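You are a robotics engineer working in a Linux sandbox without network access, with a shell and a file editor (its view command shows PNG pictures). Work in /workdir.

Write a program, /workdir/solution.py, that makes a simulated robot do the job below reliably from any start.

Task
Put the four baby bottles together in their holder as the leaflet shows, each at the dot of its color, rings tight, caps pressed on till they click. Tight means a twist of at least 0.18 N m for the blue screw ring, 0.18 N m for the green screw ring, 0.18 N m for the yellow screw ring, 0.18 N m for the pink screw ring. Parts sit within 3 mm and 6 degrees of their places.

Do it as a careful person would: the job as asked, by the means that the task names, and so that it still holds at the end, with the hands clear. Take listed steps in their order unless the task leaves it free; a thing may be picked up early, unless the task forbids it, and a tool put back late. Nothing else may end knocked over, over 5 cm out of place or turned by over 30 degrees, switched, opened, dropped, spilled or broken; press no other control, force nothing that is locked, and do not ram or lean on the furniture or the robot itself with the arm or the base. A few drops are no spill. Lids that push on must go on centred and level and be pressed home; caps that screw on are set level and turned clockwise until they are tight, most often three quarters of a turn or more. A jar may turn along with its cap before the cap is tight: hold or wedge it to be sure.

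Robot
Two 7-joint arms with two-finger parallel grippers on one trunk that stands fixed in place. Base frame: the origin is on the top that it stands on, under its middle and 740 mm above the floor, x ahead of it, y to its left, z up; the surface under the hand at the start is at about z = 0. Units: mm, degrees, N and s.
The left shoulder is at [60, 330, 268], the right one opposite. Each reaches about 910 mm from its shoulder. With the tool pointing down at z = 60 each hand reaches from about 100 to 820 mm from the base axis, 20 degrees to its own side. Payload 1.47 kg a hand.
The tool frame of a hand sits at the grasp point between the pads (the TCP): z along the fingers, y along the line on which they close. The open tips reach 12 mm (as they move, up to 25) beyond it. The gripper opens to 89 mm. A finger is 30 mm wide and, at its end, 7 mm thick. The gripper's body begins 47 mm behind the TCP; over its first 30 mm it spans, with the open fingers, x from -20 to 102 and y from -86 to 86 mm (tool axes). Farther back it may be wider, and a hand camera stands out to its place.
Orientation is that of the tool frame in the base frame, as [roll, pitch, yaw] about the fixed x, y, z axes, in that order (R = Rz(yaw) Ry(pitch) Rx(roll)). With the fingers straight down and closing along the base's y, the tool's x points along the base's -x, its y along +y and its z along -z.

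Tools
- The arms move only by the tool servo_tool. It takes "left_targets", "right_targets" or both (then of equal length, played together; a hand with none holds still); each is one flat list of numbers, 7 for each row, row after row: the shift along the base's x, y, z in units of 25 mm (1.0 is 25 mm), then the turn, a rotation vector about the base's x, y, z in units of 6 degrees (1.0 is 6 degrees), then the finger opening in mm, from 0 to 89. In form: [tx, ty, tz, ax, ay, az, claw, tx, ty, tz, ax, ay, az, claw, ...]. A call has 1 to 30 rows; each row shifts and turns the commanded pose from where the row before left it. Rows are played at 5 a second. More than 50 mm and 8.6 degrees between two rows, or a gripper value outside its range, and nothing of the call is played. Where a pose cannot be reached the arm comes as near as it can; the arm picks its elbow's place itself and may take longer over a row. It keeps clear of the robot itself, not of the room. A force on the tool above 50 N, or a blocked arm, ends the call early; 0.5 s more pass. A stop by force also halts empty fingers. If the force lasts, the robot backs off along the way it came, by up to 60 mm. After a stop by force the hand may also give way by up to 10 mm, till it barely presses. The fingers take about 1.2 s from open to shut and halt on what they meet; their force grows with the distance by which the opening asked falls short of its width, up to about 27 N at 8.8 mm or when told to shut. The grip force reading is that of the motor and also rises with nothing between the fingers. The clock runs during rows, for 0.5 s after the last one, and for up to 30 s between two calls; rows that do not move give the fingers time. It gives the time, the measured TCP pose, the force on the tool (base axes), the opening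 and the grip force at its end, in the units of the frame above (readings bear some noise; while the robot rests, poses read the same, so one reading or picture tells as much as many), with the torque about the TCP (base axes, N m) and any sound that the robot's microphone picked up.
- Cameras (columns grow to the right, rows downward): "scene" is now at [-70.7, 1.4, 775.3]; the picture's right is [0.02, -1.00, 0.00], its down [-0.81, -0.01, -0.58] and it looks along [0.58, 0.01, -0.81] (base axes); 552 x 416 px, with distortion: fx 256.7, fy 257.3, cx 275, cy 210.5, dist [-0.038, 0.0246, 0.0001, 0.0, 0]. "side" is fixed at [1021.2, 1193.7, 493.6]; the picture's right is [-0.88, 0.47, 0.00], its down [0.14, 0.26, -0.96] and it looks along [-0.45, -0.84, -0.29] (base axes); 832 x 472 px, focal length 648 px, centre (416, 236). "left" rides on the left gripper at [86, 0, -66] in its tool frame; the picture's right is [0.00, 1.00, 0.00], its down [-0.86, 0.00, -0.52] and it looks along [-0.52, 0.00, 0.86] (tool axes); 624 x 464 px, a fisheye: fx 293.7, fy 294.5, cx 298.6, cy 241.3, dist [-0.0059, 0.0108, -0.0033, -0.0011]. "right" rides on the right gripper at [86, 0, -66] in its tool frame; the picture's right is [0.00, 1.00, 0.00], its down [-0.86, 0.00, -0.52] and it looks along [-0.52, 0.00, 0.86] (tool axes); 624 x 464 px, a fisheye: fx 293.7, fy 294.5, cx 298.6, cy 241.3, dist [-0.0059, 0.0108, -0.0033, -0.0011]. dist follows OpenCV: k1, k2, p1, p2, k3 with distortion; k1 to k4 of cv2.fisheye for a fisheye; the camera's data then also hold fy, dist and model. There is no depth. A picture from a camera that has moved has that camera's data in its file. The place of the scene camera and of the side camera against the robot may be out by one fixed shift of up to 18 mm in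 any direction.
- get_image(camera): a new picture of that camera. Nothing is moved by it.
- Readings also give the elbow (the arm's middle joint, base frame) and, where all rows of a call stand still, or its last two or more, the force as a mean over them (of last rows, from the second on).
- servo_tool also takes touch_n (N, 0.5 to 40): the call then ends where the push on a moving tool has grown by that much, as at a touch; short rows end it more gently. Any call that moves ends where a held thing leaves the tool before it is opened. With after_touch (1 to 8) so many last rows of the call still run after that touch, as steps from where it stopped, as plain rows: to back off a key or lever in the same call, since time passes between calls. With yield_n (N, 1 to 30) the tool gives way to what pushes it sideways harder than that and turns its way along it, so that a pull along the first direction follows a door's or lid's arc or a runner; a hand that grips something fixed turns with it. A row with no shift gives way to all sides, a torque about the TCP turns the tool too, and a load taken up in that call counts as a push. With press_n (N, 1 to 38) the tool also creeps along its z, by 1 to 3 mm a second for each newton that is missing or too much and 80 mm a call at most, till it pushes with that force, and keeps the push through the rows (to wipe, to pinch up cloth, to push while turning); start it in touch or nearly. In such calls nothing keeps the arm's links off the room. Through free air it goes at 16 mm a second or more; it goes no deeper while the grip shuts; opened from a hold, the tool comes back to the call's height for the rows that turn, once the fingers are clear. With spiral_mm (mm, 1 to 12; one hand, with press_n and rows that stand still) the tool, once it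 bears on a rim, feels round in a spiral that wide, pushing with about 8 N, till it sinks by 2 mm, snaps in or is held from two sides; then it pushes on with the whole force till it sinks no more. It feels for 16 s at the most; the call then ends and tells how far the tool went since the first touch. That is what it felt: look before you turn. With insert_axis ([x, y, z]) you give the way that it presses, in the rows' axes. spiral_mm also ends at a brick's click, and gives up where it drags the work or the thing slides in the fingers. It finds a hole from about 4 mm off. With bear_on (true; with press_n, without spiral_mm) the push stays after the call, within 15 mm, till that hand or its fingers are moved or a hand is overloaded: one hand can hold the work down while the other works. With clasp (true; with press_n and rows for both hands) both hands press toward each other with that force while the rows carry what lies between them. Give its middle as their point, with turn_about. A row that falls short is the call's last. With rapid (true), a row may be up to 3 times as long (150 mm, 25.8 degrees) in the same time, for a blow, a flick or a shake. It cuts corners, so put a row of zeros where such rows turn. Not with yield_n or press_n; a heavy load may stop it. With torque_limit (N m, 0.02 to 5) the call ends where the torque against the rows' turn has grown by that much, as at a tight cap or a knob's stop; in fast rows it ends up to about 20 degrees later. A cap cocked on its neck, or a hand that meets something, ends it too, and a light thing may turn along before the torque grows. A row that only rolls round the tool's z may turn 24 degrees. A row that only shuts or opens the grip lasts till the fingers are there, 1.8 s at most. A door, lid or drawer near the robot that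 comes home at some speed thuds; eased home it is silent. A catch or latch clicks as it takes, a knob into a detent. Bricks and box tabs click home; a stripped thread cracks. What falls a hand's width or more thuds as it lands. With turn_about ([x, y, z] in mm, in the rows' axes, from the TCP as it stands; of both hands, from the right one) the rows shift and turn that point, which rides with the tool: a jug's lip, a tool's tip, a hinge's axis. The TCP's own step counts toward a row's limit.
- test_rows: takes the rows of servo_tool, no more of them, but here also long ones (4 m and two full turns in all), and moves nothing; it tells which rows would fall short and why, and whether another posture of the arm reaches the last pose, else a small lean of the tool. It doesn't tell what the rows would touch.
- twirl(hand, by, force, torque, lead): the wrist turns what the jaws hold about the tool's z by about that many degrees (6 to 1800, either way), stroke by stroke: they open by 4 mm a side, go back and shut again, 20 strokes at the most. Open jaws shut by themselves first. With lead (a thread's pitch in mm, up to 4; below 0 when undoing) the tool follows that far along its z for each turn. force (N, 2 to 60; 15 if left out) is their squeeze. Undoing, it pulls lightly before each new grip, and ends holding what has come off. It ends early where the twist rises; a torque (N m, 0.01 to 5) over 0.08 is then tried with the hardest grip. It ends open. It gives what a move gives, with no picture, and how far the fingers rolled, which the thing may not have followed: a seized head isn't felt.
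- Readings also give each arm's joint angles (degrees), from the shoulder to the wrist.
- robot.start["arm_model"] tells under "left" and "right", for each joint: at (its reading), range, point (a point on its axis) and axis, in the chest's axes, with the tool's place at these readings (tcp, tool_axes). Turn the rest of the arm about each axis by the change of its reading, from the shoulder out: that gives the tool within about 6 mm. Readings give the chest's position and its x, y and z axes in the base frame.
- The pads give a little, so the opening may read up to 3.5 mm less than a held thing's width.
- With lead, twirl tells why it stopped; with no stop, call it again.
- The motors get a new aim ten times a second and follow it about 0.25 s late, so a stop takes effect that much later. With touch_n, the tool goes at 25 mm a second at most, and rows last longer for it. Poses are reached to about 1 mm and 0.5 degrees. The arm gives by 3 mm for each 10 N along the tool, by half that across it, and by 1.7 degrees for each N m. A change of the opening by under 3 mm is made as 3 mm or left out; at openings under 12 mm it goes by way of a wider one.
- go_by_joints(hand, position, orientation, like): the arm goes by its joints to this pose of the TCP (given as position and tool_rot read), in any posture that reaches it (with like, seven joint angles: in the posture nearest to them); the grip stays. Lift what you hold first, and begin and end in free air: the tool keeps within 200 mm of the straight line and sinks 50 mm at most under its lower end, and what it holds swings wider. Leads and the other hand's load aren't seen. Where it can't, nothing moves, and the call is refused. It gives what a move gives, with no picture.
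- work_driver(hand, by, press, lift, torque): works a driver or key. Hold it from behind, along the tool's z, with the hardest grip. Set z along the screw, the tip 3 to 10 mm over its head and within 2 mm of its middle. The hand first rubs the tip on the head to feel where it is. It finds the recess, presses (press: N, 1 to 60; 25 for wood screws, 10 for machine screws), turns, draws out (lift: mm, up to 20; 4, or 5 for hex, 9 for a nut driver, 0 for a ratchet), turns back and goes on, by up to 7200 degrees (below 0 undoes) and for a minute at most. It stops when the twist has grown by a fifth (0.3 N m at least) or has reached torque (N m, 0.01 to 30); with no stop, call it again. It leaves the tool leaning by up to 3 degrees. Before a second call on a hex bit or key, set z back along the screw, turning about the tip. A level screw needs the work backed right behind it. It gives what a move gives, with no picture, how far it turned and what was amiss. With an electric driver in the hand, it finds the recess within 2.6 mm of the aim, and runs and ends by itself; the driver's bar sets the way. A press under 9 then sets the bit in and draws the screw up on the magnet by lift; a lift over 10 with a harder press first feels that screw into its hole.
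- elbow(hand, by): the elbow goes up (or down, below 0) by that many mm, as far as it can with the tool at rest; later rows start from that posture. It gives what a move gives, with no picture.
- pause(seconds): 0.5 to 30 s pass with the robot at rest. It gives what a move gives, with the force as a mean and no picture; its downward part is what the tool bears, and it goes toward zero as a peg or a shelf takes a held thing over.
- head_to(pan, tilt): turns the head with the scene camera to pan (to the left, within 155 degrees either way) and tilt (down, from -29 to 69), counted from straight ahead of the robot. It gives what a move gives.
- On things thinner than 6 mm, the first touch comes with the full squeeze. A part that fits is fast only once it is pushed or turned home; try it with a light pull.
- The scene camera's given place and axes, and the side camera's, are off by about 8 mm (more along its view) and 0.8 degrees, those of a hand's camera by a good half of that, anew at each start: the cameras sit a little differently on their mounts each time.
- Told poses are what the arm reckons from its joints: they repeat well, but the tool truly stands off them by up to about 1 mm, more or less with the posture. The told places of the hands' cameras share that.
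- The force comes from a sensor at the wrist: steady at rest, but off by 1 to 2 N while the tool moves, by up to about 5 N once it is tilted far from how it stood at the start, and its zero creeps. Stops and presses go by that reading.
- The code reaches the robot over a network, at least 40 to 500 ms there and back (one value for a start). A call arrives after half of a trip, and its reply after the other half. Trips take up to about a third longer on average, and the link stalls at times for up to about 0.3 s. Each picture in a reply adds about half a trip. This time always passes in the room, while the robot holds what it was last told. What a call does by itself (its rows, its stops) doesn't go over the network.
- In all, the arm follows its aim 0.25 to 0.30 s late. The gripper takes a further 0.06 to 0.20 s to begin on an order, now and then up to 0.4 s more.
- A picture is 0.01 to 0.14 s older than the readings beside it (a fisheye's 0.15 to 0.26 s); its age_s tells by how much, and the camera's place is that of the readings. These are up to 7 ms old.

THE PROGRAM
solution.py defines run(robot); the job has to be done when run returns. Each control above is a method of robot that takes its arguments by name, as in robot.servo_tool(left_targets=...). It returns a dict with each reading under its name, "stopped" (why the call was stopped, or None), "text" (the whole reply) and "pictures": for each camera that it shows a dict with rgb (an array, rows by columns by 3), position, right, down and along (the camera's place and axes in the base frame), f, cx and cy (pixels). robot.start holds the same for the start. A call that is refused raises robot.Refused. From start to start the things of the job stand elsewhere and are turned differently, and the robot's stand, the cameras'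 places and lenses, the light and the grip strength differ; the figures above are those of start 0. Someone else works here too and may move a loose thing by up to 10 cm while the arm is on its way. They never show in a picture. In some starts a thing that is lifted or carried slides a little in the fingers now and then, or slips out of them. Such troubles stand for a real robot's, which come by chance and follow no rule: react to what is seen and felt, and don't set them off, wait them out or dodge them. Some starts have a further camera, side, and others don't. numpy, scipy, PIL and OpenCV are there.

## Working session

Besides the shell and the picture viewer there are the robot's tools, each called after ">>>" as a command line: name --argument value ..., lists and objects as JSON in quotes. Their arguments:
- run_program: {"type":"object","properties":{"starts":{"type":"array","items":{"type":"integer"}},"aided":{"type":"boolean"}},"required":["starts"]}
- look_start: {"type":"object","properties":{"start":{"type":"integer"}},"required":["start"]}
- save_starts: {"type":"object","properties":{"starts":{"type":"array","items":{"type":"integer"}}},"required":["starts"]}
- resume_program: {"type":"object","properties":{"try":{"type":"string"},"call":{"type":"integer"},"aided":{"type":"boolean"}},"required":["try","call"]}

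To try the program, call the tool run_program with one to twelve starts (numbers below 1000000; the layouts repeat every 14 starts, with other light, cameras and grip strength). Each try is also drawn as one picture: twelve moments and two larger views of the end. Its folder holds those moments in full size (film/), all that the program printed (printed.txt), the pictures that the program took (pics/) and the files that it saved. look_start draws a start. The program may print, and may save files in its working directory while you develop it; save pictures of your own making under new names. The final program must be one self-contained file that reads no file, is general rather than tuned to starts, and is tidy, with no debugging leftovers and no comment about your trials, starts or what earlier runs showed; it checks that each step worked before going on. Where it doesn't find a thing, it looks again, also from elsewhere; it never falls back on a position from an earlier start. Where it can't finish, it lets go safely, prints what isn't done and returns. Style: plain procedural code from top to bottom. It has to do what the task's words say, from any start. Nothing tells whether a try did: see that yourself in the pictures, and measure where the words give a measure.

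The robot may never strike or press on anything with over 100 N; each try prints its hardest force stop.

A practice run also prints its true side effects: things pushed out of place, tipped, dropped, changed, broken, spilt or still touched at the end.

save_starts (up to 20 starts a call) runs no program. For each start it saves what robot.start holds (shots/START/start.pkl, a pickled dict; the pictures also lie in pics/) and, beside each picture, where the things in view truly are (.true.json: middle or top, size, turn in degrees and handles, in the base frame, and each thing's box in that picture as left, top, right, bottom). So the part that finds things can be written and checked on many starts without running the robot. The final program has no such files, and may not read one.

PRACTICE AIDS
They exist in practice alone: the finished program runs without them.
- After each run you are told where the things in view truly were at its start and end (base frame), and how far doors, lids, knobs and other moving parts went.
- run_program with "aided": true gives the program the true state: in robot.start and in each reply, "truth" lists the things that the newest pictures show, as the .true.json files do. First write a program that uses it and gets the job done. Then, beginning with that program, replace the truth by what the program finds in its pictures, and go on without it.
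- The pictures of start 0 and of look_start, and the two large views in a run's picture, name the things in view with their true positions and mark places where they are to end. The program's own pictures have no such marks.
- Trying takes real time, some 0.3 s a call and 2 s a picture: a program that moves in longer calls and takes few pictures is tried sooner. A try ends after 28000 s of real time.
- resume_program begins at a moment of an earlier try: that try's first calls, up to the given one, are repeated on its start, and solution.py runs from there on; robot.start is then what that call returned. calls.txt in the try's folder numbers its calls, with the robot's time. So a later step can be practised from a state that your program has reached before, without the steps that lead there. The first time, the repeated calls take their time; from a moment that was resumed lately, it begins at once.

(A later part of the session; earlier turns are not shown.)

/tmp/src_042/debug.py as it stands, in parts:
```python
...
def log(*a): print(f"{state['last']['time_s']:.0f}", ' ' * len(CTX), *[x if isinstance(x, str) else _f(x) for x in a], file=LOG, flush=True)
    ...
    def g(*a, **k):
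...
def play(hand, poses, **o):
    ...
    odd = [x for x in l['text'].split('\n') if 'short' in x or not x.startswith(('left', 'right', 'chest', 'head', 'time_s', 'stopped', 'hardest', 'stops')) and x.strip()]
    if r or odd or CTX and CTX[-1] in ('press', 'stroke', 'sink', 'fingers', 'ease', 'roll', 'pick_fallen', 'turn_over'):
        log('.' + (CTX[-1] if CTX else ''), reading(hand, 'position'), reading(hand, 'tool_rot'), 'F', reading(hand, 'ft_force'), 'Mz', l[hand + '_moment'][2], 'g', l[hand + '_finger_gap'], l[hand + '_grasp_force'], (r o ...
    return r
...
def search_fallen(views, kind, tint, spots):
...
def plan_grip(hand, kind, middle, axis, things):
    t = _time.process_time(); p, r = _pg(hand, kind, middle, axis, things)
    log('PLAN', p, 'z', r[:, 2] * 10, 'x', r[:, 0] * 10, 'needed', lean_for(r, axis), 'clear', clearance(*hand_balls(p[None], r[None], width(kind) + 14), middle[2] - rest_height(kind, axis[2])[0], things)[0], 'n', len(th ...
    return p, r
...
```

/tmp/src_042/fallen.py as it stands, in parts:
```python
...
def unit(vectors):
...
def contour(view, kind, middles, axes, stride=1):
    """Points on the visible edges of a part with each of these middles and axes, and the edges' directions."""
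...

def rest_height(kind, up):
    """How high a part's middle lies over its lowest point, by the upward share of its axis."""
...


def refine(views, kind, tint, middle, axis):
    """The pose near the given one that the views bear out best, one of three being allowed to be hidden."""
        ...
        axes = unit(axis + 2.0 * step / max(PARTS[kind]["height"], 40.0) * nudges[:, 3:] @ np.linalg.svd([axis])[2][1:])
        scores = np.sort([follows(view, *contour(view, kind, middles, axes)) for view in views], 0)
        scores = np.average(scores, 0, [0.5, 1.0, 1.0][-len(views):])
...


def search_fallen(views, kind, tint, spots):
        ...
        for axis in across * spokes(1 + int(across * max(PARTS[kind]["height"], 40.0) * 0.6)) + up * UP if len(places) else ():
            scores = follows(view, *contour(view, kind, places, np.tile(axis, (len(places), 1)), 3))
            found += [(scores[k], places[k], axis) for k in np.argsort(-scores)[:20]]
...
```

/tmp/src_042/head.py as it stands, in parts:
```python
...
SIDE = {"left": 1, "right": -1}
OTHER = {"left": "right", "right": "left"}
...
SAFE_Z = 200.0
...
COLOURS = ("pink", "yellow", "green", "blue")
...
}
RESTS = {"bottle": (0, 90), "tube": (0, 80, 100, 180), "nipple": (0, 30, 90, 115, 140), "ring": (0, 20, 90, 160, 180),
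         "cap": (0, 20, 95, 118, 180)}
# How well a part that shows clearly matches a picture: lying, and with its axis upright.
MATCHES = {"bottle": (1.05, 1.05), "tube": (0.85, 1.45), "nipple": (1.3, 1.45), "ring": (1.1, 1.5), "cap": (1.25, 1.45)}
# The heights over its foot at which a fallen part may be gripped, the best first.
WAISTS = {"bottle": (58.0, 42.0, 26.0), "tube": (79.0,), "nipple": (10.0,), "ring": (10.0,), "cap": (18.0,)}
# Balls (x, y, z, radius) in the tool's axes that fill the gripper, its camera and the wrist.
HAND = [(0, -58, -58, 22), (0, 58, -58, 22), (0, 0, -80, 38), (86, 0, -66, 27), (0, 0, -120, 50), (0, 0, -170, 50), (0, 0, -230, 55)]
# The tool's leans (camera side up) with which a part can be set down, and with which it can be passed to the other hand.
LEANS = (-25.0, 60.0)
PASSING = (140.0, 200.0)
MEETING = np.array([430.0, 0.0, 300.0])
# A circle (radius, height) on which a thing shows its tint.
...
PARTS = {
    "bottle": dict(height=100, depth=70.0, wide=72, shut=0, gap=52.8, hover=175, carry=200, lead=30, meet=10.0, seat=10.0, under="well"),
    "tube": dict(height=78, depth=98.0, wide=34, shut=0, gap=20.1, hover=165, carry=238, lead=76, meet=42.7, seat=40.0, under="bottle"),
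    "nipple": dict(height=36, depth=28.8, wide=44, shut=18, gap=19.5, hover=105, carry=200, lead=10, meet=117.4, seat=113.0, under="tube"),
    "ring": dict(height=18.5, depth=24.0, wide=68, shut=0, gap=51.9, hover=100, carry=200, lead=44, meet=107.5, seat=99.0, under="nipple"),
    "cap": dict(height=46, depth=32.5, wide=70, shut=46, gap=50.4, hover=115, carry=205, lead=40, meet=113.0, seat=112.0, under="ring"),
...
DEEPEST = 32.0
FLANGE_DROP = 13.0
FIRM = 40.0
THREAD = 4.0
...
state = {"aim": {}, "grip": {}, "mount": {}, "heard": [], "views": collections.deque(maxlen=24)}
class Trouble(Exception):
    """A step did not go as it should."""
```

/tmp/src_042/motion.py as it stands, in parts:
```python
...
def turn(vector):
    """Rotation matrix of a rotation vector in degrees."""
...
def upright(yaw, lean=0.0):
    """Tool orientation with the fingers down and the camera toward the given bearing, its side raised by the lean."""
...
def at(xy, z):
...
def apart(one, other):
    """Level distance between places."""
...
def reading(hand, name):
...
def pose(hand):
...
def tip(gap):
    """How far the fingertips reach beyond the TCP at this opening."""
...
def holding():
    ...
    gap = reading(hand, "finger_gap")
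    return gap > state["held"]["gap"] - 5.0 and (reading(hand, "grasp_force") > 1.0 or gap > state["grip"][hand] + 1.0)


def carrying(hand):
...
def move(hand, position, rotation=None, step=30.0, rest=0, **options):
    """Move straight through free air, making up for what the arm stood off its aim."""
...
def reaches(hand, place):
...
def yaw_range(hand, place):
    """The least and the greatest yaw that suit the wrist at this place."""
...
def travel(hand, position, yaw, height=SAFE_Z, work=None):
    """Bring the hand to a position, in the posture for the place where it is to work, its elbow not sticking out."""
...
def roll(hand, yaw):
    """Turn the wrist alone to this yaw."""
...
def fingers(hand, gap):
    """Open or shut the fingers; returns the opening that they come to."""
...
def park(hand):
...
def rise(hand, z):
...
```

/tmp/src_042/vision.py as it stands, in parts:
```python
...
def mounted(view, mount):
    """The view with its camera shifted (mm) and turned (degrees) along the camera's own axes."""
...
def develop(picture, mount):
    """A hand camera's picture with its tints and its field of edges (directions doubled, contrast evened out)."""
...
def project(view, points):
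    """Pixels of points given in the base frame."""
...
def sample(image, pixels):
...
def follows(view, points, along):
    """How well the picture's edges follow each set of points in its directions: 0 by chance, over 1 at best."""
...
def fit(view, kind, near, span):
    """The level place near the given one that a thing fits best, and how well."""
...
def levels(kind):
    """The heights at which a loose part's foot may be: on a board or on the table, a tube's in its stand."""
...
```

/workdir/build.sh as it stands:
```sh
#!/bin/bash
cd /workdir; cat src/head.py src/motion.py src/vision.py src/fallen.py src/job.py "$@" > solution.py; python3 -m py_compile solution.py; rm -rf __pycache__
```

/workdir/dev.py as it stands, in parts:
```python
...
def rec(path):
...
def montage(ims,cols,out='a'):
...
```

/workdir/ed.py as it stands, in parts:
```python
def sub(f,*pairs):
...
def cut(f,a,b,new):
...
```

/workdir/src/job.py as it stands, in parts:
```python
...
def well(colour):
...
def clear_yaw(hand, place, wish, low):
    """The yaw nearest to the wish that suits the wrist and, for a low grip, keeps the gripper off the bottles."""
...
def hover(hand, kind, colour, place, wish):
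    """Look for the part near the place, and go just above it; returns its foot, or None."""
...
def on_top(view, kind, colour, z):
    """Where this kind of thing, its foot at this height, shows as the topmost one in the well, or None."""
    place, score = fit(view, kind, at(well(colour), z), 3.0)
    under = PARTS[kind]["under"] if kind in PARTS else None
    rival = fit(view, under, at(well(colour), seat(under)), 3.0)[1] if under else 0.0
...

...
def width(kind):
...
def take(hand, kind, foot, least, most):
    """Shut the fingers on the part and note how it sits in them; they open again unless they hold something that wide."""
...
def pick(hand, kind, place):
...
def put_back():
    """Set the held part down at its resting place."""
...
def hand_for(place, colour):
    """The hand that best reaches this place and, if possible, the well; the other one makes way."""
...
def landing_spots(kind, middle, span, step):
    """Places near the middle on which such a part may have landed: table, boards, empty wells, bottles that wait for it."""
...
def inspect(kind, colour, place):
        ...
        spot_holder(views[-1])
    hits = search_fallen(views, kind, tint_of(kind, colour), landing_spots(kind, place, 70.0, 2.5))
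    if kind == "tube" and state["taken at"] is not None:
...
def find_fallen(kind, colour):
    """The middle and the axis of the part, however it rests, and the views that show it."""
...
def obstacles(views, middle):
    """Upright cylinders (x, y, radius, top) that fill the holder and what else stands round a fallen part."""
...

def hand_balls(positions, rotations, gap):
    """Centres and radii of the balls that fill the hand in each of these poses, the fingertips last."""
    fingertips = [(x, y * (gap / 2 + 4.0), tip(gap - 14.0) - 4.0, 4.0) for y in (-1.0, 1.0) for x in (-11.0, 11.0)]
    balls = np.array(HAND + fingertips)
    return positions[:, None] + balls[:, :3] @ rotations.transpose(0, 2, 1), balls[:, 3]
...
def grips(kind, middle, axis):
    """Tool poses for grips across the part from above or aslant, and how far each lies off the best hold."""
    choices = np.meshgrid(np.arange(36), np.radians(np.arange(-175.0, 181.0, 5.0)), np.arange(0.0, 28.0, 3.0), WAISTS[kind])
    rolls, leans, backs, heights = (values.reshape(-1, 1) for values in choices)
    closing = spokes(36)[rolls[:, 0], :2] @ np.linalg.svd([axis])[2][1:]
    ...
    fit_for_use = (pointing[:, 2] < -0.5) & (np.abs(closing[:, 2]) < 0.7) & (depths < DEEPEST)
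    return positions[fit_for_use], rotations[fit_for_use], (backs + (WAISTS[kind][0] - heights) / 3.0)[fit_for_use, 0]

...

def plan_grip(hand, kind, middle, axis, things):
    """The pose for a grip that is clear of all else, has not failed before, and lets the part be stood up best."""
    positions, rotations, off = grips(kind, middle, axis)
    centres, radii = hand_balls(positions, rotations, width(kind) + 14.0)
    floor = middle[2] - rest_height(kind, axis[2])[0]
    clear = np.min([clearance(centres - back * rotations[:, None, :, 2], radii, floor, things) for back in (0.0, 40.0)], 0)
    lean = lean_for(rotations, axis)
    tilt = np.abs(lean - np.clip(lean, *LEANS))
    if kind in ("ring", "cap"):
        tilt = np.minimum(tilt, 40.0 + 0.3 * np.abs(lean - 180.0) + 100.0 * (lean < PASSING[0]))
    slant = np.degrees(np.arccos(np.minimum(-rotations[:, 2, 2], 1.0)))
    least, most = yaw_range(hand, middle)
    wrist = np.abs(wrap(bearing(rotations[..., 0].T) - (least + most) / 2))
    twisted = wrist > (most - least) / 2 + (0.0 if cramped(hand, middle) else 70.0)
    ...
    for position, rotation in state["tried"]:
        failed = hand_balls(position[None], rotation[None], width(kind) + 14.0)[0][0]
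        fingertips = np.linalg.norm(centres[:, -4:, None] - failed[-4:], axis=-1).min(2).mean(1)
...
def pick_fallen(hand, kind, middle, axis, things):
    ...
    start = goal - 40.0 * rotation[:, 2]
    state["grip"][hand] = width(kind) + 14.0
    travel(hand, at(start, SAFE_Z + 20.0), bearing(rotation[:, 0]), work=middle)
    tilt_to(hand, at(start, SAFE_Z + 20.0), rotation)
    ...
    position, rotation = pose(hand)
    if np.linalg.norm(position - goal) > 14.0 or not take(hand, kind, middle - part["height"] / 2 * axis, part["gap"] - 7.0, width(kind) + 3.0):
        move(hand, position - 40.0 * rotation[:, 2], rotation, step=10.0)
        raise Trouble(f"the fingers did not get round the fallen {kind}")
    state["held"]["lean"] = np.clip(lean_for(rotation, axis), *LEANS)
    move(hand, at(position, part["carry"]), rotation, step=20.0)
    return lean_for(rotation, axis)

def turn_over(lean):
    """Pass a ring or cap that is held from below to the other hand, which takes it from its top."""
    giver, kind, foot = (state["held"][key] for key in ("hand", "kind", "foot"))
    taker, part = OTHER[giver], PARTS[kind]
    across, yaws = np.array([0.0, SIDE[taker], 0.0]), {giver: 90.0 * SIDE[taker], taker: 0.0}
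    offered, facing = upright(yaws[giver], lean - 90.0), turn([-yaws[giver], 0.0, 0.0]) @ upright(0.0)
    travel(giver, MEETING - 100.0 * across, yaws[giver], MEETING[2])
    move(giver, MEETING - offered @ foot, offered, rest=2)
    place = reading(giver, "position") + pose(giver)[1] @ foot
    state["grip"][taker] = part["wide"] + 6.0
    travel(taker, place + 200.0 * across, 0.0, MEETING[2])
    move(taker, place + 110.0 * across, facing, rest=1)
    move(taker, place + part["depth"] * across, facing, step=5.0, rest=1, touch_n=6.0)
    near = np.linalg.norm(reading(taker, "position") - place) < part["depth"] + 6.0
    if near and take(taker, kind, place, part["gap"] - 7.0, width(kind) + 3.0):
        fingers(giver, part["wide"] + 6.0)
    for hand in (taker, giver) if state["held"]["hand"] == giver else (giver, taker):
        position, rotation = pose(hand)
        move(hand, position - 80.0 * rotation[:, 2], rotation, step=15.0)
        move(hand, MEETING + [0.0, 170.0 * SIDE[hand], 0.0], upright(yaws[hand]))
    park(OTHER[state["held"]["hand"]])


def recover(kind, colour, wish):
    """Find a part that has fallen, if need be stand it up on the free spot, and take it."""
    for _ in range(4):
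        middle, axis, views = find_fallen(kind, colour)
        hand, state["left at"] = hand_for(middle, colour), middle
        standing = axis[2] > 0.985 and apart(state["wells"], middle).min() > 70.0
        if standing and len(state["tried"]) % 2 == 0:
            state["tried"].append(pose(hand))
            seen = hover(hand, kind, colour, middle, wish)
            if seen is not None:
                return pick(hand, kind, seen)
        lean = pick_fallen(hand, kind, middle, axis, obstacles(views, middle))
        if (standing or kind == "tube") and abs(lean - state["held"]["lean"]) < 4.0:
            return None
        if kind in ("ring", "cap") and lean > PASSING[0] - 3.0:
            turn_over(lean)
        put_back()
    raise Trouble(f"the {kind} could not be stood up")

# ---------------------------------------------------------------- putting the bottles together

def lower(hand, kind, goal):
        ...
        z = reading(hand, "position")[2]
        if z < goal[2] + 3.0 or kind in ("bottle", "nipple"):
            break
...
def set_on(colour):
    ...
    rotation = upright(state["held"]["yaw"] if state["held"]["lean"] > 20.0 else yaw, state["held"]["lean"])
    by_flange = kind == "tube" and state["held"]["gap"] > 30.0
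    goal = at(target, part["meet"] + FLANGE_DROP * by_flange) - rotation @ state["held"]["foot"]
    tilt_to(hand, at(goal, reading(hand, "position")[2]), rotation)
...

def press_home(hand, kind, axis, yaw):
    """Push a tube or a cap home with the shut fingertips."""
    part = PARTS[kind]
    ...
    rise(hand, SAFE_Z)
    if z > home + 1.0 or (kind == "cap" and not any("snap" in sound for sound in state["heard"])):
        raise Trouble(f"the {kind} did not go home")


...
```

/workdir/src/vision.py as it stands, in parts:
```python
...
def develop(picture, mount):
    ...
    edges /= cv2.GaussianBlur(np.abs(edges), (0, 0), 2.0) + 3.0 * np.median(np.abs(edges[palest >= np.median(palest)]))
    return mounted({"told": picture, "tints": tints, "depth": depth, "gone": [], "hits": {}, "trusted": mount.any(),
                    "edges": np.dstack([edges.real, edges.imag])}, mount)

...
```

```bash
cd /workdir && cat > /tmp/tubecrop.py <<'E'
from dev import *
D=pickle.load(open('/tmp/tubeset.pkl','rb')); ims=[]; cnt={}
for run,i,ins,c,tilt,told,mnt,wells,ps in D:
    v={'told':told}; v=mounted(v,mnt)
    d=apart(c,v['eye']); key=(run,tuple(np.round(c/8)),ins)
    if d>(170 if ins else 230) or cnt.get(key,0)>=1: continue
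    p=project(v,c)
    if not (60<p[0]<560 and 30<p[1]<300): continue
    cnt[key]=cnt.get(key,0)+1
    s=np.linalg.norm(c-v['eye'])/294*240/170
    M=np.array([[s,0,120-s*p[0]],[0,s,120-s*p[1]]]); im=cv2.warpAffine(told['rgb'],M,(240,240),flags=cv2.INTER_CUBIC)[...,::-1].copy()
    cv2.putText(im,f'{run[-3:]} {i}{"i" if ins else "s"} t{tilt}',(2,12),0,0.45,(0,0,255),1); ims.append(im)
print(len(ims)); montage(ims,6)
E
./py /tmp/tubecrop.py
```

```text
24
```

View /workdir/v/a.png

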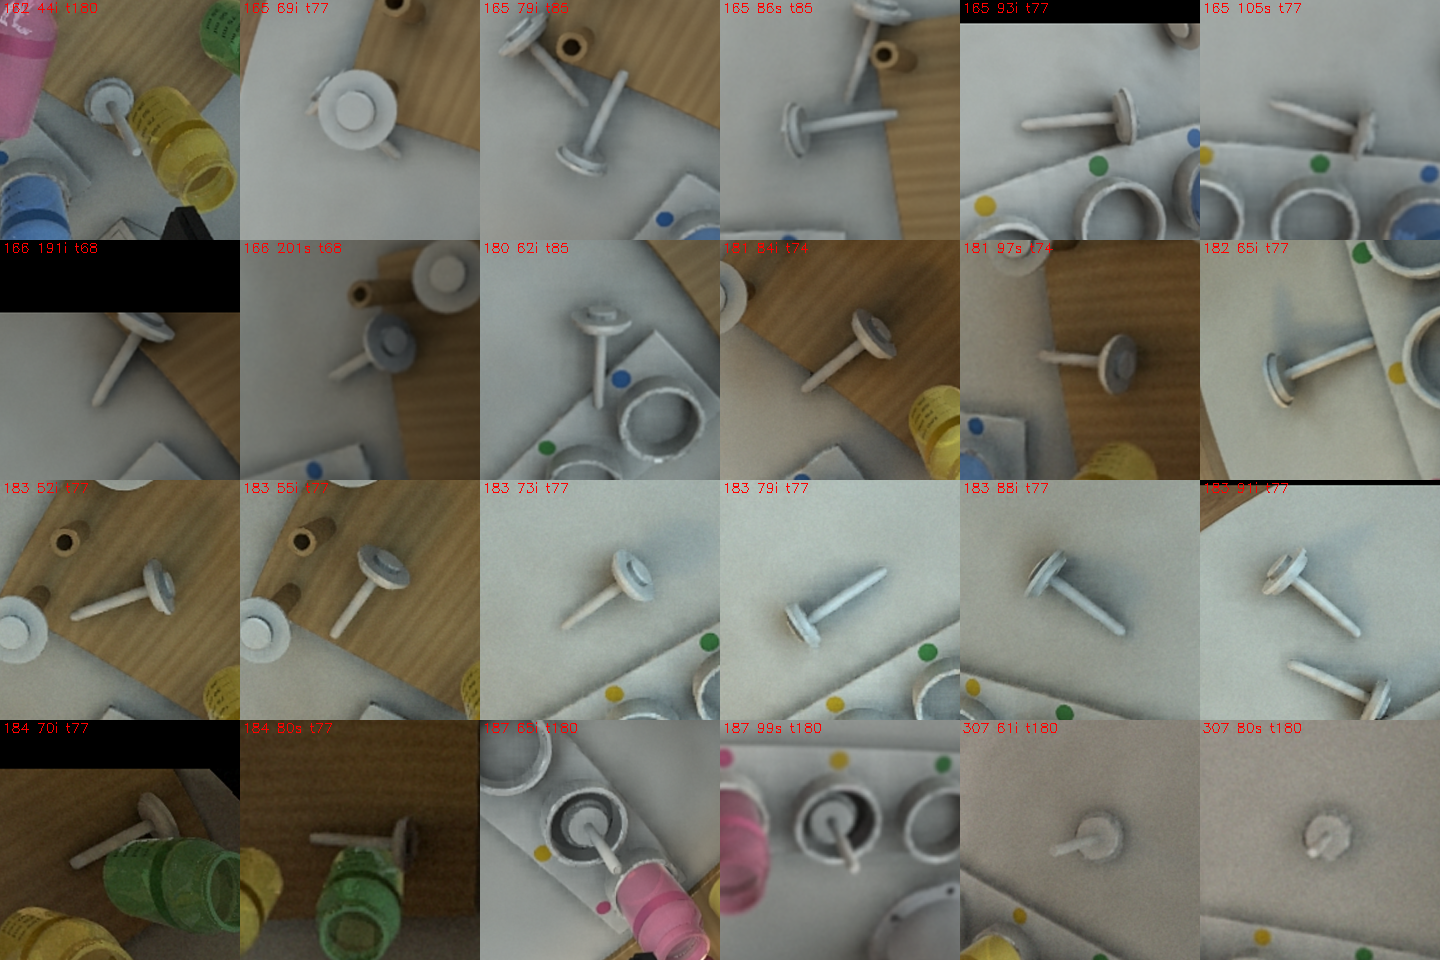

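```bash
cd /workdir && cat > /tmp/tubeset2.py <<'E'
from dev import *
S=[]
for r in sorted(glob.glob('runs/03[156]*'))+['runs/042_start307']:
    if not os.path.exists(r+'/rec.pkl'): continue
    R=pickle.load(open(r+'/rec.pkl','rb')); i=0; cnt={}
    while i<len(R):
        x=R[i]; n=3 if 'inspect' in x[0] else 1; grp=R[i:i+n]; i+=n
        if not x[1] or x[1][0]!='tube' or 'recover' not in x[0] or 'hover' in x[0] or 'put_back' in x[0] or len(x)<10: continue
        if n==3 and (len(grp)<3 or any('inspect' not in g[0] or np.linalg.norm(g[4][0]-x[4][0])>5 for g in grp)): i-=2; continue
        T=[t for g in grp for t in (g[9] or [])] or ([{'name':'vent tube','centre':[527,-40,39],'tilt':180}] if '307' in r else [])
        tubes={tuple(np.round(np.array(t['centre'])/8)):(np.array(t['centre'],float),t.get('tilt',0)) for t in T if t['name']=='vent tube'}
        f=[(c,t) for c,t in tubes.values() if t>8 and c[2]>-5 and apart(c,x[4][0]+[20 if n==3 else 86,0,0])<(150 if n==3 else 260)]
        key=(n,tuple(np.round(f[0][0]/8)) if f else None)
        if cnt.get(key,0)>=(2 if f else 1): continue
        cnt[key]=cnt.get(key,0)+1
        if f or '307' in r or '18' in r: S.append(dict(run=r[-3:],i=i-n,pics=[(g[3],g[5]) for g in grp],wells=x[6],true=f,tubes=list(tubes.values()),tcp=x[4][0]))
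pickle.dump(S,open('/tmp/tubeset2.pkl','wb')); print(len(S),sum(len(s['pics'])==3 for s in S),sum(bool(s['true']) for s in S))
E
./py /tmp/tubeset2.py; cat > /tmp/tubeev.py <<'E'
from dev import *
import time,sys
exec(open(sys.argv[1]).read())
S=pickle.load(open('/tmp/tubeset2.pkl','rb'))
part=int(sys.argv[2]) if len(sys.argv)>2 else None
out=[]
for k,s in enumerate(S):
    if part is not None and k%2!=part: continue
    vs=[develop(p,m) for p,m in s['pics']]
    for v in vs: prep(v)
    state.update(wells=s['wells'],order=COLOURS,next=dict.fromkeys(COLOURS,'bottle')); state['middle']=state['wells'].mean(0)
    t=time.process_time()
    spots=landing_spots('bottle',s['tcp']+[20,0,0],150,3.0) if len(vs)==3 else landing_spots('bottle',vs[0]['eye'],280,3.5)
    r=search_fallen(vs,'tube','white',spots[spots[:,2]<8])
    tl=lambda a: np.degrees(np.arccos(a[2]))
    tr=[max([(sc,np.linalg.norm(m-c),tl(a)-t_) for sc,m,a in r if np.linalg.norm(m-c)<12 and abs(tl(a)-t_)<25],default=(0,0,0)) for c,t_ in s['true']]
    fl=[(sc,m,a) for sc,m,a in r if all(np.linalg.norm(m-c)>12 or abs(tl(a)-t_)>25 for c,t_ in s['tubes'])]
    print(s['run'],s['i'],'i' if len(vs)==3 else 's',' '.join(f'T{t_} {x[0]:.2f} d{x[1]:.0f} a{x[2]:.0f}' for x,(c,t_) in zip(tr,s['true'])),'| F',*[f'{sc:.2f} {m.round()} t{tl(a):.0f}' for sc,m,a in fl[:1]],f'cpu{time.process_time()-t:.0f}',flush=True)
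    out.append((k,tr,fl[:3],r[:6]))
pickle.dump(out,open(f'/tmp/ev{part}.pkl','wb'))
E
echo "def prep(v): pass" > /tmp/v0.py; (./py /tmp/tubeev.py /tmp/v0.py 0 > /tmp/o0.txt & ./py /tmp/tubeev.py /tmp/v0.py 1 > /tmp/o1.txt; wait); sort -k3,3 -k1,2 /tmp/o0.txt /tmp/o1.txt
```

```text
38 21 27
180 62 i T85 0.96 d1 a-1 | F 0.57 [382. -31.  29.] t99 cpu8
180 65 i  | F 0.55 [ 499. -241.   28.] t105 cpu8
181 84 i T74 1.14 d2 a2 | F 0.76 [ 457. -251.   33.] t115 cpu6
181 88 i  | F 0.54 [368. -18.  22.] t95 cpu9
181 98 i T74 1.35 d2 a-1 | F 0.78 [ 458. -250.   28.] t102 cpu6
182 65 i T77 1.12 d1 a0 | F 0.76 [446. 259.  20.] t77 cpu9
182 69 i T77 1.16 d1 a-1 | F 0.63 [521.  19.  17.] t80 cpu9
183 52 i T77 1.16 d2 a0 | F 0.62 [ 516. -268.   32.] t111 cpu11
183 55 i T77 1.34 d1 a-0 | F 0.72 [ 521. -252.   21.] t92 cpu11
183 61 i  | F 0.62 [433. -89.  29.] t98 cpu9
183 73 i T77 1.16 d0 a1 | F 0.59 [560.  -2.  21.] t79 cpu9
183 79 i T77 1.19 d1 a-0 | F 0.69 [527. -31.  26.] t101 cpu8
183 87 i T77 1.21 d1 a0 T77 1.16 d3 a4 | F 0.82 [544. -62.  29.] t105 cpu11
183 91 i T77 1.20 d0 a0 T77 1.01 d1 a-0 | F 0.64 [568. -83.  27.] t101 cpu9
184 70 i  | F 0.56 [414. -35.  24.] t96 cpu8
184 81 i T77 1.00 d2 a-0 | F 0.57 [ 541. -291.   23.] t89 cpu8
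187 65 i T180 0.80 d3 a-0 | F 0.57 [ 182. -179.   16.] t82 cpu8
187 69 i  | F 0.67 [361. 435.  18.] t87 cpu10
307 122 i T180 0.43 d3 a-2 | F 0.52 [386. -62.  24.] t91 cpu9
307 60 i T180 0.44 d2 a-2 | F 0.57 [ 421. -184.   18.] t67 cpu9
307 64 i  | F 0.61 [444. 271.  12.] t76 cpu10
165 105 s T77 0.72 d4 a5 T85 1.40 d2 a-1 T77 1.01 d2 a-1 | F 1.02 [544. 150.  14.] t73 cpu5
165 127 s T85 0.92 d6 a-1 T77 1.06 d1 a-2 | F 0.94 [ 696. -446.   29.] t90 cpu4
165 86 s T85 0.00 d0 a0 T77 0.86 d2 a-2 | F 1.19 [ 505. -287.   30.] t97 cpu6
165 98 s T77 0.90 d4 a-3 T85 1.22 d2 a1 T77 0.82 d11 a7 | F 1.22 [ 505. -286.   28.] t96 cpu5
166 201 s T68 1.28 d3 a-2 | F 0.96 [ 547. -236.   22.] t63 cpu4
180 68 s  | F 0.91 [541. 438.  42.] t113 cpu4
181 87 s  | F 0.95 [542. 441.  33.] t109 cpu4
181 97 s T74 1.43 d4 a1 | F 0.85 [ 280. -169.   35.] t95 cpu4
182 68 s T77 0.95 d7 a1 | F 1.01 [472. 308.  48.] t6 cpu5
184 101 s T77 1.06 d2 a-1 | F 0.94 [ 408. -358.   40.] t107 cpu5
184 73 s  | F 0.96 [544. 443.  37.] t118 cpu5
184 80 s T77 1.04 d2 a0 | F 0.87 [ 409. -358.   41.] t106 cpu5
187 68 s  | F 1.04 [394. 394.  29.] t108 cpu6
187 99 s T180 0.68 d6 a-1 | F 1.02 [ 175. -217.   25.] t72 cpu5
307 63 s  | F 1.01 [544. 421.  18.] t67 cpu5
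307 80 s T180 0.47 d5 a-4 | F 0.75 [ 422. -255.   33.] t108 cpu6
307 87 s T180 0.60 d3 a-5 | F 1.03 [547. 247.  20.] t63 cpu5
```

```bash
cd /workdir && cat > /tmp/feat.py <<'E'
from dev import *
S=pickle.load(open('/tmp/tubeset2.pkl','rb'))
ev=pickle.load(open('/tmp/ev0.pkl','rb'))+pickle.load(open('/tmp/ev1.pkl','rb'))
def ridge(view,middles,axes,w=7.0,k=0.05):
    sideways=unit(np.cross(axes,view['eye']-middles))
    points=middles[:,None]+np.arange(-34,15,6.)[:,None]*axes[:,None]
    left,core,right=(sample(view['light'],project(view,points+side*sideways[:,None])) for side in (-w,0,w))
    return np.tanh((core-np.maximum(left,right))/k).mean(1)
rows=[]
for k,tr,fl,top in sorted(ev,key=lambda e:(len(S[e[0]]['pics']),e[0])):
    s=S[k]; vs=[develop(p,m) for p,m in s['pics']]
    for v in vs: v['light']=np.log(cv2.GaussianBlur(v['told']['rgb'].astype(np.float32),(0,0),0.8)+4).mean(-1)
    T=[]
    for c,t in s['true']:
        cand=[(sc,m,a) for sc,m,a in top if np.linalg.norm(m-c)<12 and abs(np.degrees(np.arccos(a[2]))-t)<25]
        if t==180: cand=[refine(vs,'tube','pale',c,unit(np.array([0,.01,-1])))]
        T+=cand[:1]
    f=lambda x: f'{x[0]:.2f}/t{np.degrees(np.arccos(x[2][2])):.0f}/'+','.join(f'{ridge(v,x[1][None],x[2][None])[0]:.1f}' for v in vs)
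    print(s['run'],s['i'],'T',*map(f,T),'| F',*map(f,fl))
E
./py /tmp/feat.py
```

```text
165 86 T 0.86/t75/1.0 | F 1.19/t97/1.0 1.10/t108/1.0 0.93/t91/-1.0
165 98 T 0.90/t74/1.0 1.22/t86/1.0 | F 1.22/t96/1.0 0.93/t86/-0.2 0.89/t101/0.1
165 105 T 1.40/t84/1.0 1.01/t76/1.0 | F 1.02/t73/-0.3 0.98/t103/-1.0 0.94/t90/-0.7
165 127 T 0.92/t84/1.0 1.06/t75/1.0 | F 0.94/t90/-1.0 0.90/t101/1.0 0.80/t87/0.5
166 201 T 1.28/t66/0.8 | F 0.96/t63/-0.4 0.89/t101/0.2 0.81/t98/-0.8
180 68 T | F 0.91/t113/0.1 0.87/t9/-1.0 0.85/t5/-1.0
181 87 T | F 0.95/t109/-0.7 0.94/t10/-0.6 0.89/t78/0.9
181 97 T 1.43/t75/1.0 | F 0.85/t95/-1.0 0.73/t100/-0.6 0.71/t81/-0.3
182 68 T 0.95/t78/1.0 | F 1.01/t6/-0.9 0.96/t103/1.0 0.89/t9/-1.0
184 73 T | F 0.96/t118/-0.7 0.94/t64/-0.8 0.93/t70/0.3
184 80 T 1.04/t77/0.9 | F 0.87/t106/1.0 0.78/t61/-0.4 0.68/t89/-0.7
184 101 T 1.06/t76/0.6 | F 0.94/t107/0.6 0.76/t68/-0.1 0.72/t87/-1.0
187 68 T | F 1.04/t108/-1.0 0.82/t98/-0.2 0.82/t104/0.7
187 99 T 0.68/t178/0.5 | F 1.02/t72/0.4 1.01/t72/0.4 0.87/t93/-1.0
307 63 T | F 1.01/t67/-0.9 0.90/t79/0.8 0.84/t78/-0.6
307 80 T 0.47/t176/0.9 | F 0.75/t108/0.5 0.74/t88/-0.0 0.73/t90/-1.0
307 87 T 0.59/t174/-1.0 | F 1.03/t63/-0.5 0.94/t103/-0.3 0.93/t105/-0.3
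180 62 T 0.96/t84/1.0,1.0,1.0 | F 0.57/t99/0.3,0.2,0.2 0.57/t102/0.1,-0.0,0.2 0.56/t96/0.8,0.9,-0.9
180 65 T | F 0.55/t105/0.8,0.7,-0.5 0.55/t64/-1.0,-1.0,-0.7 0.55/t101/-0.1,-0.1,-0.1
181 84 T 1.14/t76/1.0,1.0,1.0 | F 0.76/t115/0.9,1.0,-0.3 0.63/t101/-0.8,-1.0,-0.4 0.61/t93/1.0,1.0,1.0
181 88 T | F 0.54/t95/-0.9,-1.0,-1.0 0.54/t104/-0.9,-0.8,-1.0 0.53/t76/0.4,-0.7,-0.5
181 98 T 1.35/t73/1.0,1.0,1.0 | F 0.78/t102/0.5,0.6,1.0 0.68/t109/-0.5,-0.5,-0.5 0.56/t88/-0.1,-0.4,-0.1
182 65 T 1.12/t77/1.0,1.0,1.0 | F 0.76/t77/-0.7,-0.9,-0.9 0.71/t78/-0.9,-0.9,-0.8 0.69/t99/1.0,0.8,-0.6
182 69 T 1.16/t76/1.0,1.0,1.0 | F 0.63/t80/1.0,1.0,0.2 0.56/t99/0.9,0.5,-0.7 0.54/t103/-0.1,-0.7,-0.8
183 52 T 1.16/t77/1.0,0.9,1.0 | F 0.62/t111/-0.2,-0.2,1.0 0.61/t110/-0.1,-0.1,1.0 0.60/t85/-1.0,-1.0,-1.0
183 55 T 1.34/t77/1.0,1.0,1.0 | F 0.72/t92/0.8,1.0,1.0 0.70/t93/-0.8,-1.0,-1.0 0.47/t78/-0.8,-0.8,-0.8
183 61 T | F 0.62/t98/0.3,0.2,0.5 0.57/t99/0.1,-0.6,-0.9 0.56/t98/-0.8,-0.4,-0.4
183 73 T 1.16/t78/1.0,1.0,1.0 | F 0.59/t79/-0.3,-0.3,-0.2 0.53/t98/0.0,0.3,0.3 0.50/t98/0.1,0.4,0.5
183 79 T 1.19/t77/1.0,1.0,1.0 | F 0.69/t101/1.0,0.6,-0.6 0.67/t110/1.0,0.8,-0.7 0.59/t99/-0.6,-0.7,-0.7
183 87 T 1.21/t77/1.0,1.0,1.0 1.16/t81/1.0,1.0,1.0 | F 0.82/t105/1.0,1.0,-0.9 0.74/t107/0.7,-0.1,1.0 0.69/t83/-0.8,-0.6,-0.7
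183 91 T 1.20/t77/1.0,1.0,0.5 1.01/t77/1.0,1.0,1.0 | F 0.64/t101/1.0,-0.4,-0.5 0.61/t111/1.0,-0.8,-0.3 0.59/t102/-0.6,-1.0,0.8
184 70 T | F 0.56/t96/-0.7,-0.5,-0.3 0.53/t94/-1.0,-0.0,0.3 0.51/t103/-0.9,-0.8,-1.0
184 81 T 1.00/t77/0.9,1.0,1.0 | F 0.57/t89/0.0,-0.0,-0.0 0.55/t91/-0.5,-0.9,-0.7 0.53/t89/0.1,-0.6,-0.6
187 65 T 0.79/t180/0.6,0.8,0.8 | F 0.57/t82/-0.9,0.9,-0.5 0.53/t76/-0.7,-0.8,0.9 0.52/t68/0.8,-0.9,-0.7
187 69 T | F 0.67/t87/0.7,-0.6,0.6 0.63/t101/-1.0,0.7,-1.0 0.58/t104/0.0,-0.1,0.3
307 60 T 0.44/t178/0.8,1.0,0.9 | F 0.57/t67/-1.0,-1.0,-0.9 0.49/t87/-0.6,-0.3,-0.8 0.48/t107/-0.5,-0.9,-0.5
307 64 T | F 0.61/t76/-0.9,-0.6,-0.4 0.61/t69/-0.5,-0.8,0.1 0.60/t80/-0.7,-0.6,-0.8
307 122 T 0.42/t177/0.8,0.8,0.9 | F 0.52/t91/-0.8,-0.3,-0.5 0.48/t105/-0.9,-0.9,-0.8 0.44/t109/-0.3,-0.4,-0.5
```

```bash
cd /workdir && cat > /tmp/e3.py <<'E'
import sys; sys.path.insert(0,'/workdir')
from ed import *
sub('src/head.py',
('"tube": (0, 80, 100, 180)','"tube": (0, 77, 95, 180)'),
('"tube": (0.85, 1.45)','"tube": (0.72, 0.72)'),
('"tube": (79.0,)','"tube": (22.0, 32.0, 14.0)'),
('''# The tool's leans (camera side up) with which a part can be set down, and with which it can be passed to the other hand.
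LEANS = (-25.0, 60.0)
PASSING = (140.0, 200.0)
''','''# The tool's leans (camera side up) with which a part can be set down, and the place where the hands pass one over.
LEANS = (-25.0, 60.0)
'''),
('FLANGE_DROP = 13.0\n','SQUARE_Z = 127.0\n'),
)
sub('src/motion.py',
('''    return gap > state["held"]["gap"] - 5.0 and''','''    return gap > max(state["held"]["gap"] - 5.0, 1.0) and'''),
)
sub('src/vision.py',
('''"trusted": mount.any(),
                    "edges"''','''"trusted": mount.any(),
                    "light": light[..., 0].copy(), "edges"'''),
)
sub('src/fallen.py',
('''def rest_height(kind, up):''','''def shows(view, kind, middles, axes, stride=1):
    """How well a part shows in each of these poses. A tube's stem, unless its head hides it, is lighter than both its sides."""
    scores = follows(view, *contour(view, kind, middles, axes, stride))
    if kind != "tube":
        return scores
    sideways = 7.0 * unit(np.cross(axes, view["eye"] - middles))[:, None]
    stem = middles[:, None] + np.arange(-34.0, 15.0, 6.0)[:, None] * axes[:, None]
    left, core, right = (sample(view["light"], project(view, stem + side * sideways)) for side in (-1.0, 0.0, 1.0))
    lighter = np.tanh((core - np.maximum(left, right)) / 0.05).mean(1)
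    return scores * np.where(axes[:, 2] > 0.9, 0.5, 0.5 + 0.5 * lighter)


def rest_height(kind, up):'''),
('''np.sort([follows(view, *contour(view, kind, middles, axes)) for view in views], 0)''','''np.sort([shows(view, kind, middles, axes) for view in views], 0)'''),
('''follows(view, *contour(view, kind, places, np.tile(axis, (len(places), 1)), 3))''','''shows(view, kind, places, np.tile(axis, (len(places), 1)), 3)'''),
)
sub('src/job.py',
('''    place, score = fit(view, kind, at(well(colour), z), 3.0)
    under''','''    place, score = fit(view, kind, at(well(colour), z), 9.0 if kind == "tube" else 3.0)
    under'''),
('''landing_spots(kind, place, 70.0, 2.5))''','''landing_spots(kind, place, 110.0, 2.5))'''),
('''def hand_balls(positions, rotations, gap):
    """Centres and radii of the balls that fill the hand in each of these poses, the fingertips last."""
    fingertips = [(x, y * (gap / 2 + 4.0), tip(gap - 14.0) - 4.0, 4.0) for y in (-1.0, 1.0) for x in (-11.0, 11.0)]
''','''def girth(kind):
    """The least and the greatest opening with which a fallen part is held; a tube is taken by its stem."""
    return (2.5, 14.0) if kind == "tube" else (PARTS[kind]["gap"] - 7.0, width(kind) + 3.0)


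def hand_balls(positions, rotations, kind):
    """Centres and radii of the balls that fill the hand, open for this part, in each of these poses, the fingertips last."""
    gap = girth(kind)[1] + 11.0
    fingertips = [(x, y * (gap / 2 + 4.0), tip(gap - 14.0) - 4.0, 4.0) for y in (-1.0, 1.0) for x in (-11.0, 11.0)]
'''),
('''    choices = np.meshgrid(np.arange(36), np.radians(np.arange(-175.0, 181.0, 5.0)), np.arange(0.0, 28.0, 3.0), WAISTS[kind])
''','''    backs = np.arange(10.0, 22.5, 1.5) if kind == "tube" else np.arange(0.0, 28.0, 3.0)
    choices = np.meshgrid(np.arange(36), np.radians(np.arange(-175.0, 181.0, 5.0)), backs, WAISTS[kind])
'''),
('''(backs + (WAISTS[kind][0] - heights) / 3.0)[fit_for_use, 0]''','''(backs + np.abs(WAISTS[kind][0] - heights) / 3.0)[fit_for_use, 0]'''),
('''def plan_grip(hand, kind, middle, axis, things):''','''def passable(kind, lean):
    """Whether the other hand can take the part by its top from a grip with this lean."""
    return (lean > 97.0) | (lean < -72.0) & (lean > -125.0) if kind == "tube" else (lean > 137.0) & (kind in ("ring", "cap"))


def plan_grip(hand, kind, middle, axis, things):'''),
('''hand_balls(positions, rotations, width(kind) + 14.0)
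''','''hand_balls(positions, rotations, kind)
'''),
('''    tilt = np.abs(lean - np.clip(lean, *LEANS))
    if kind in ("ring", "cap"):
        tilt = np.minimum(tilt, 40.0 + 0.3 * np.abs(lean - 180.0) + 100.0 * (lean < PASSING[0]))
''','''    tilt = np.abs(lean - np.clip(lean, *LEANS))
    if kind == "tube":
        tilt = 200.0 * ~passable(kind, lean)
    else:
        tilt = np.where(passable(kind, lean), 40.0 + 0.3 * np.abs(lean - 180.0), tilt)
'''),
('''hand_balls(position[None], rotation[None], width(kind) + 14.0)''','''hand_balls(position[None], rotation[None], kind)'''),
('''    state["grip"][hand] = width(kind) + 14.0
    travel(hand, at(start''','''    state["grip"][hand] = girth(kind)[1] + 11.0
    travel(hand, at(start'''),
('''axis, part["gap"] - 7.0, width(kind) + 3.0):
        move''','''axis, *girth(kind)):
        move'''),
('''    state["held"]["lean"] = np.clip(lean_for(rotation, axis), *LEANS)
''','''    state["held"]["lean"] = 0.0 if kind == "tube" else np.clip(lean_for(rotation, axis), *LEANS)
'''),
('''    if z < goal[2] + 3.0 or kind''','''    if z < goal[2] + (1.2 if kind == "tube" else 3.0) or kind'''),
('''    by_flange = kind == "tube" and state["held"]["gap"] > 30.0
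    goal = at(target, part["meet"] + FLANGE_DROP * by_flange) - rotation''','''    goal = at(target, part["meet"]) - rotation'''),
('''        press_home(hand, kind, axis, yaw)
    return''','''        if apart(axis, well(colour)) > 3.5 or not press_home(hand, kind, axis, yaw):
            square(hand, kind, well(colour))
            if not press_home(hand, kind, well(colour), yaw):
                raise Trouble(f"the {kind} did not go home")
    return'''),
('''    """Push a tube or a cap home with the shut fingertips."""''','''    """Push a tube or a cap with the shut fingertips; returns whether it went home."""'''),
('''    if z > home + 1.0 or (kind == "cap" and not any("snap" in sound for sound in state["heard"])):
        raise Trouble(f"the {kind} did not go home")
''','''    return z < home + 1.0 and (kind == "tube" or any("snap" in sound for sound in state["heard"]))


def square(hand, kind, axis):
    """Centre a tube or a cap that sits askew: the fingers shut on it and on what is under it, from two sides."""
    least, most = yaw_range(hand, axis)
    first = max(least, (least + most) / 2 - 45.0)
    state["grip"][hand] = width(kind) + 24.0
    travel(hand, at(axis, SQUARE_Z), first)
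    for yaw in (first, min(first + 90.0, most)):
        roll(hand, yaw)
        fingers(hand, width(kind) - 4.0)
        fingers(hand, width(kind) + 24.0)
    rise(hand, SAFE_Z)
'''),
)
cut('src/job.py','def turn_over(lean):','# ---------------------------------------------------------------- putting the bottles','''def turn_over(lean):
    """Pass a part that is held by its lower end to the other hand, which takes it from its top."""
    giver, kind, foot = (state["held"][key] for key in ("hand", "kind", "foot"))
    taker, part = OTHER[giver], PARTS[kind]
    across, yaws = np.array([0.0, SIDE[taker], 0.0]), {giver: np.copysign(90.0, lean) * SIDE[taker], taker: 0.0}
    offered, facing = upright(yaws[giver], lean - np.copysign(90.0, lean)), turn([-90.0 * SIDE[taker], 0.0, 0.0]) @ upright(0.0)
    travel(giver, MEETING - 100.0 * across, yaws[giver], MEETING[2])
    move(giver, MEETING - offered @ foot, offered, rest=2)
    place = reading(giver, "position") + pose(giver)[1] @ foot
    state["grip"][taker] = 1.08 * part["wide"]
    travel(taker, place + 220.0 * across, 0.0, MEETING[2])
    move(taker, place + (part["depth"] + 70.0) * across, facing, rest=1)
    move(taker, place + (part["depth"] - 5.0 * (kind == "tube")) * across, facing, step=3.0, rest=1, touch_n=4.0)
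    near = np.linalg.norm(reading(taker, "position") - place) < part["depth"] + 6.0
    if kind == "tube":
        place = reading(taker, "position") - part["depth"] * across
    if near and take(taker, kind, place, part["gap"] - 7.0, width(kind) + 3.0):
        fingers(giver, 1.08 * part["wide"])
    for hand in (taker, giver) if carrying(giver) else (giver, taker):
        position, rotation = pose(hand)
        move(hand, position - 80.0 * rotation[:, 2], rotation, step=15.0)
        move(hand, MEETING + [0.0, 170.0 * SIDE[hand], 0.0], upright(yaws[hand]))
    park(OTHER[state["held"]["hand"]])


def pick_by_knob(hand, middle, axis, wish):
    """Take a tube that has dropped into a stand or a bottle."""
    part = PARTS["tube"]
    foot = at(middle + part["height"] / 2 * axis, part["meet"] if apart(state["wells"], middle).min() < 30.0 else levels("tube")[0])
    state["grip"][hand] = part["wide"]
    travel(hand, at(foot, SAFE_Z), clear_yaw(hand, foot, wish, False))
    pick(hand, "tube", foot)


def recover(kind, colour, wish):
    """Find a part that has fallen and get it into a hand the right way up, if need be by way of the free spot."""
    for _ in range(4):
        middle, axis, views = find_fallen(kind, colour)
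        hand, state["left at"] = hand_for(middle, colour), middle
        standing = axis[2] > 0.985 and apart(state["wells"], middle).min() > 70.0
        if standing and len(state["tried"]) % 2 == 0:
            state["tried"].append(pose(hand))
            seen = hover(hand, kind, colour, middle, wish)
            if seen is not None:
                return pick(hand, kind, seen)
        if kind == "tube" and axis[2] > 0.9:
            return pick_by_knob(hand, middle, axis, wish)
        if kind == "tube" and not reaches(OTHER[hand], well(colour)) and reaches(OTHER[hand], middle):
            park(hand)
            hand = OTHER[hand]
        lean = pick_fallen(hand, kind, middle, axis, obstacles(views, middle))
        if passable(kind, lean) and (kind != "tube" or reaches(OTHER[hand], well(colour))):
            turn_over(lean)
        if (not carrying(hand) and kind == "tube") or (standing and abs(lean - state["held"]["lean"]) < 4.0):
            return None
        put_back()
    raise Trouble(f"the {kind} could not be stood up")


''')
sub('src/debug.py',("hand_balls(p[None], r[None], width(kind) + 14)","hand_balls(p[None], r[None], kind)"),("'pick_fallen', 'turn_over'):\n    if n in","'pick_fallen', 'turn_over', 'square', 'pick_by_knob'):\n    if n in"))
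E
python3 /tmp/e3.py && ./build.sh && (./py /tmp/tubeev.py /tmp/v0.py 0 > /tmp/o0.txt & ./py /tmp/tubeev.py /tmp/v0.py 1 > /tmp/o1.txt; wait); sort -k3,3 -k1,2 /tmp/o0.txt /tmp/o1.txt
```

```text
180 62 i T85 1.15 d0 a-1 | F 0.51 [ 434. -127.   26.] t102 cpu12
180 65 i  | F 0.50 [ 498. -239.   19.] t89 cpu12
181 84 i T74 1.48 d1 a-1 | F 0.73 [ 457. -237.   22.] t93 cpu10
181 88 i  | F 0.47 [403. -87.  28.] t101 cpu14
181 98 i T74 1.66 d2 a-1 | F 0.87 [ 458. -250.   27.] t100 cpu9
182 65 i T77 1.33 d2 a2 | F 0.75 [525.  23.  26.] t102 cpu13
182 69 i T77 1.45 d0 a-1 | F 0.74 [520.  19.  18.] t87 cpu12
183 52 i T77 1.41 d1 a0 | F 0.89 [ 514. -275.   30.] t108 cpu13
183 55 i T77 1.61 d1 a0 | F 0.86 [ 521. -252.   21.] t93 cpu13
183 61 i  | F 0.54 [432. -88.  28.] t98 cpu12
183 73 i T77 1.43 d0 a-0 | F 0.64 [527.  -8.  29.] t84 cpu12
183 79 i T77 1.44 d1 a-1 | F 0.74 [527. -16.  30.] t108 cpu12
183 87 i T77 1.46 d1 a0 T77 1.36 d3 a3 | F 0.96 [542. -59.  23.] t96 cpu14
183 91 i T77 1.41 d1 a0 T77 1.25 d2 a-1 | F 0.51 [526. -51.  15.] t83 cpu11
184 70 i  | F 0.50 [415. -32.  27.] t96 cpu9
184 81 i T77 1.22 d1 a1 | F 0.83 [ 407. -359.   31.] t113 cpu11
187 65 i T180 1.43 d3 a-1 | F 0.57 [ 174. -193.   24.] t80 cpu11
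187 69 i  | F 0.56 [350. 433.  19.] t89 cpu13
307 122 i T180 0.78 d4 a-2 | F 0.38 [ 443. -260.   23.] t94 cpu11
307 60 i T180 0.84 d2 a-2 | F 0.45 [ 412. -183.   20.] t67 cpu11
307 64 i  | F 0.78 [547. 387.  46.] t169 cpu12
165 105 s T77 0.00 d0 a0 T85 1.66 d2 a1 T77 1.24 d3 a-3 | F 1.23 [545. 121.  39.] t164 cpu8
165 127 s T85 1.13 d4 a-9 T77 1.26 d10 a-13 | F 1.13 [ 513. -288.   33.] t118 cpu7
165 86 s T85 1.43 d10 a12 T77 1.00 d2 a-4 | F 1.42 [ 506. -290.   36.] t98 cpu8
165 98 s T77 1.14 d7 a-6 T85 1.46 d11 a12 T77 0.83 d9 a6 | F 0.96 [ 462. -488.   16.] t72 cpu8
166 201 s T68 1.49 d2 a-0 | F 1.06 [ 498. -213.   38.] t170 cpu6
180 68 s  | F 1.20 [547. 387.  46.] t168 cpu7
181 87 s  | F 1.13 [545. 390.  43.] t171 cpu7
181 97 s T74 1.80 d5 a-2 | F 0.96 [ 547. -343.   38.] t171 cpu6
182 68 s T77 1.15 d8 a1 | F 1.40 [545. 390.  44.] t171 cpu7
184 101 s T77 1.04 d2 a-1 | F 1.03 [ 554. -412.   38.] t177 cpu6
184 73 s  | F 1.37 [545. 387.  42.] t168 cpu6
184 80 s T77 1.25 d3 a-0 | F 0.99 [ 553. -411.   38.] t174 cpu6
187 68 s  | F 1.04 [364. 426.  40.] t104 cpu9
187 99 s T180 0.00 d0 a0 | F 1.21 [301.  51.  48.] t164 cpu6
307 63 s  | F 1.44 [545. 388.  44.] t168 cpu6
307 80 s T180 0.86 d7 a-4 | F 0.68 [ 683. -269.   24.] t98 cpu8
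307 87 s T180 0.00 d0 a0 | F 1.30 [548. 219.  44.] t166 cpu6
```

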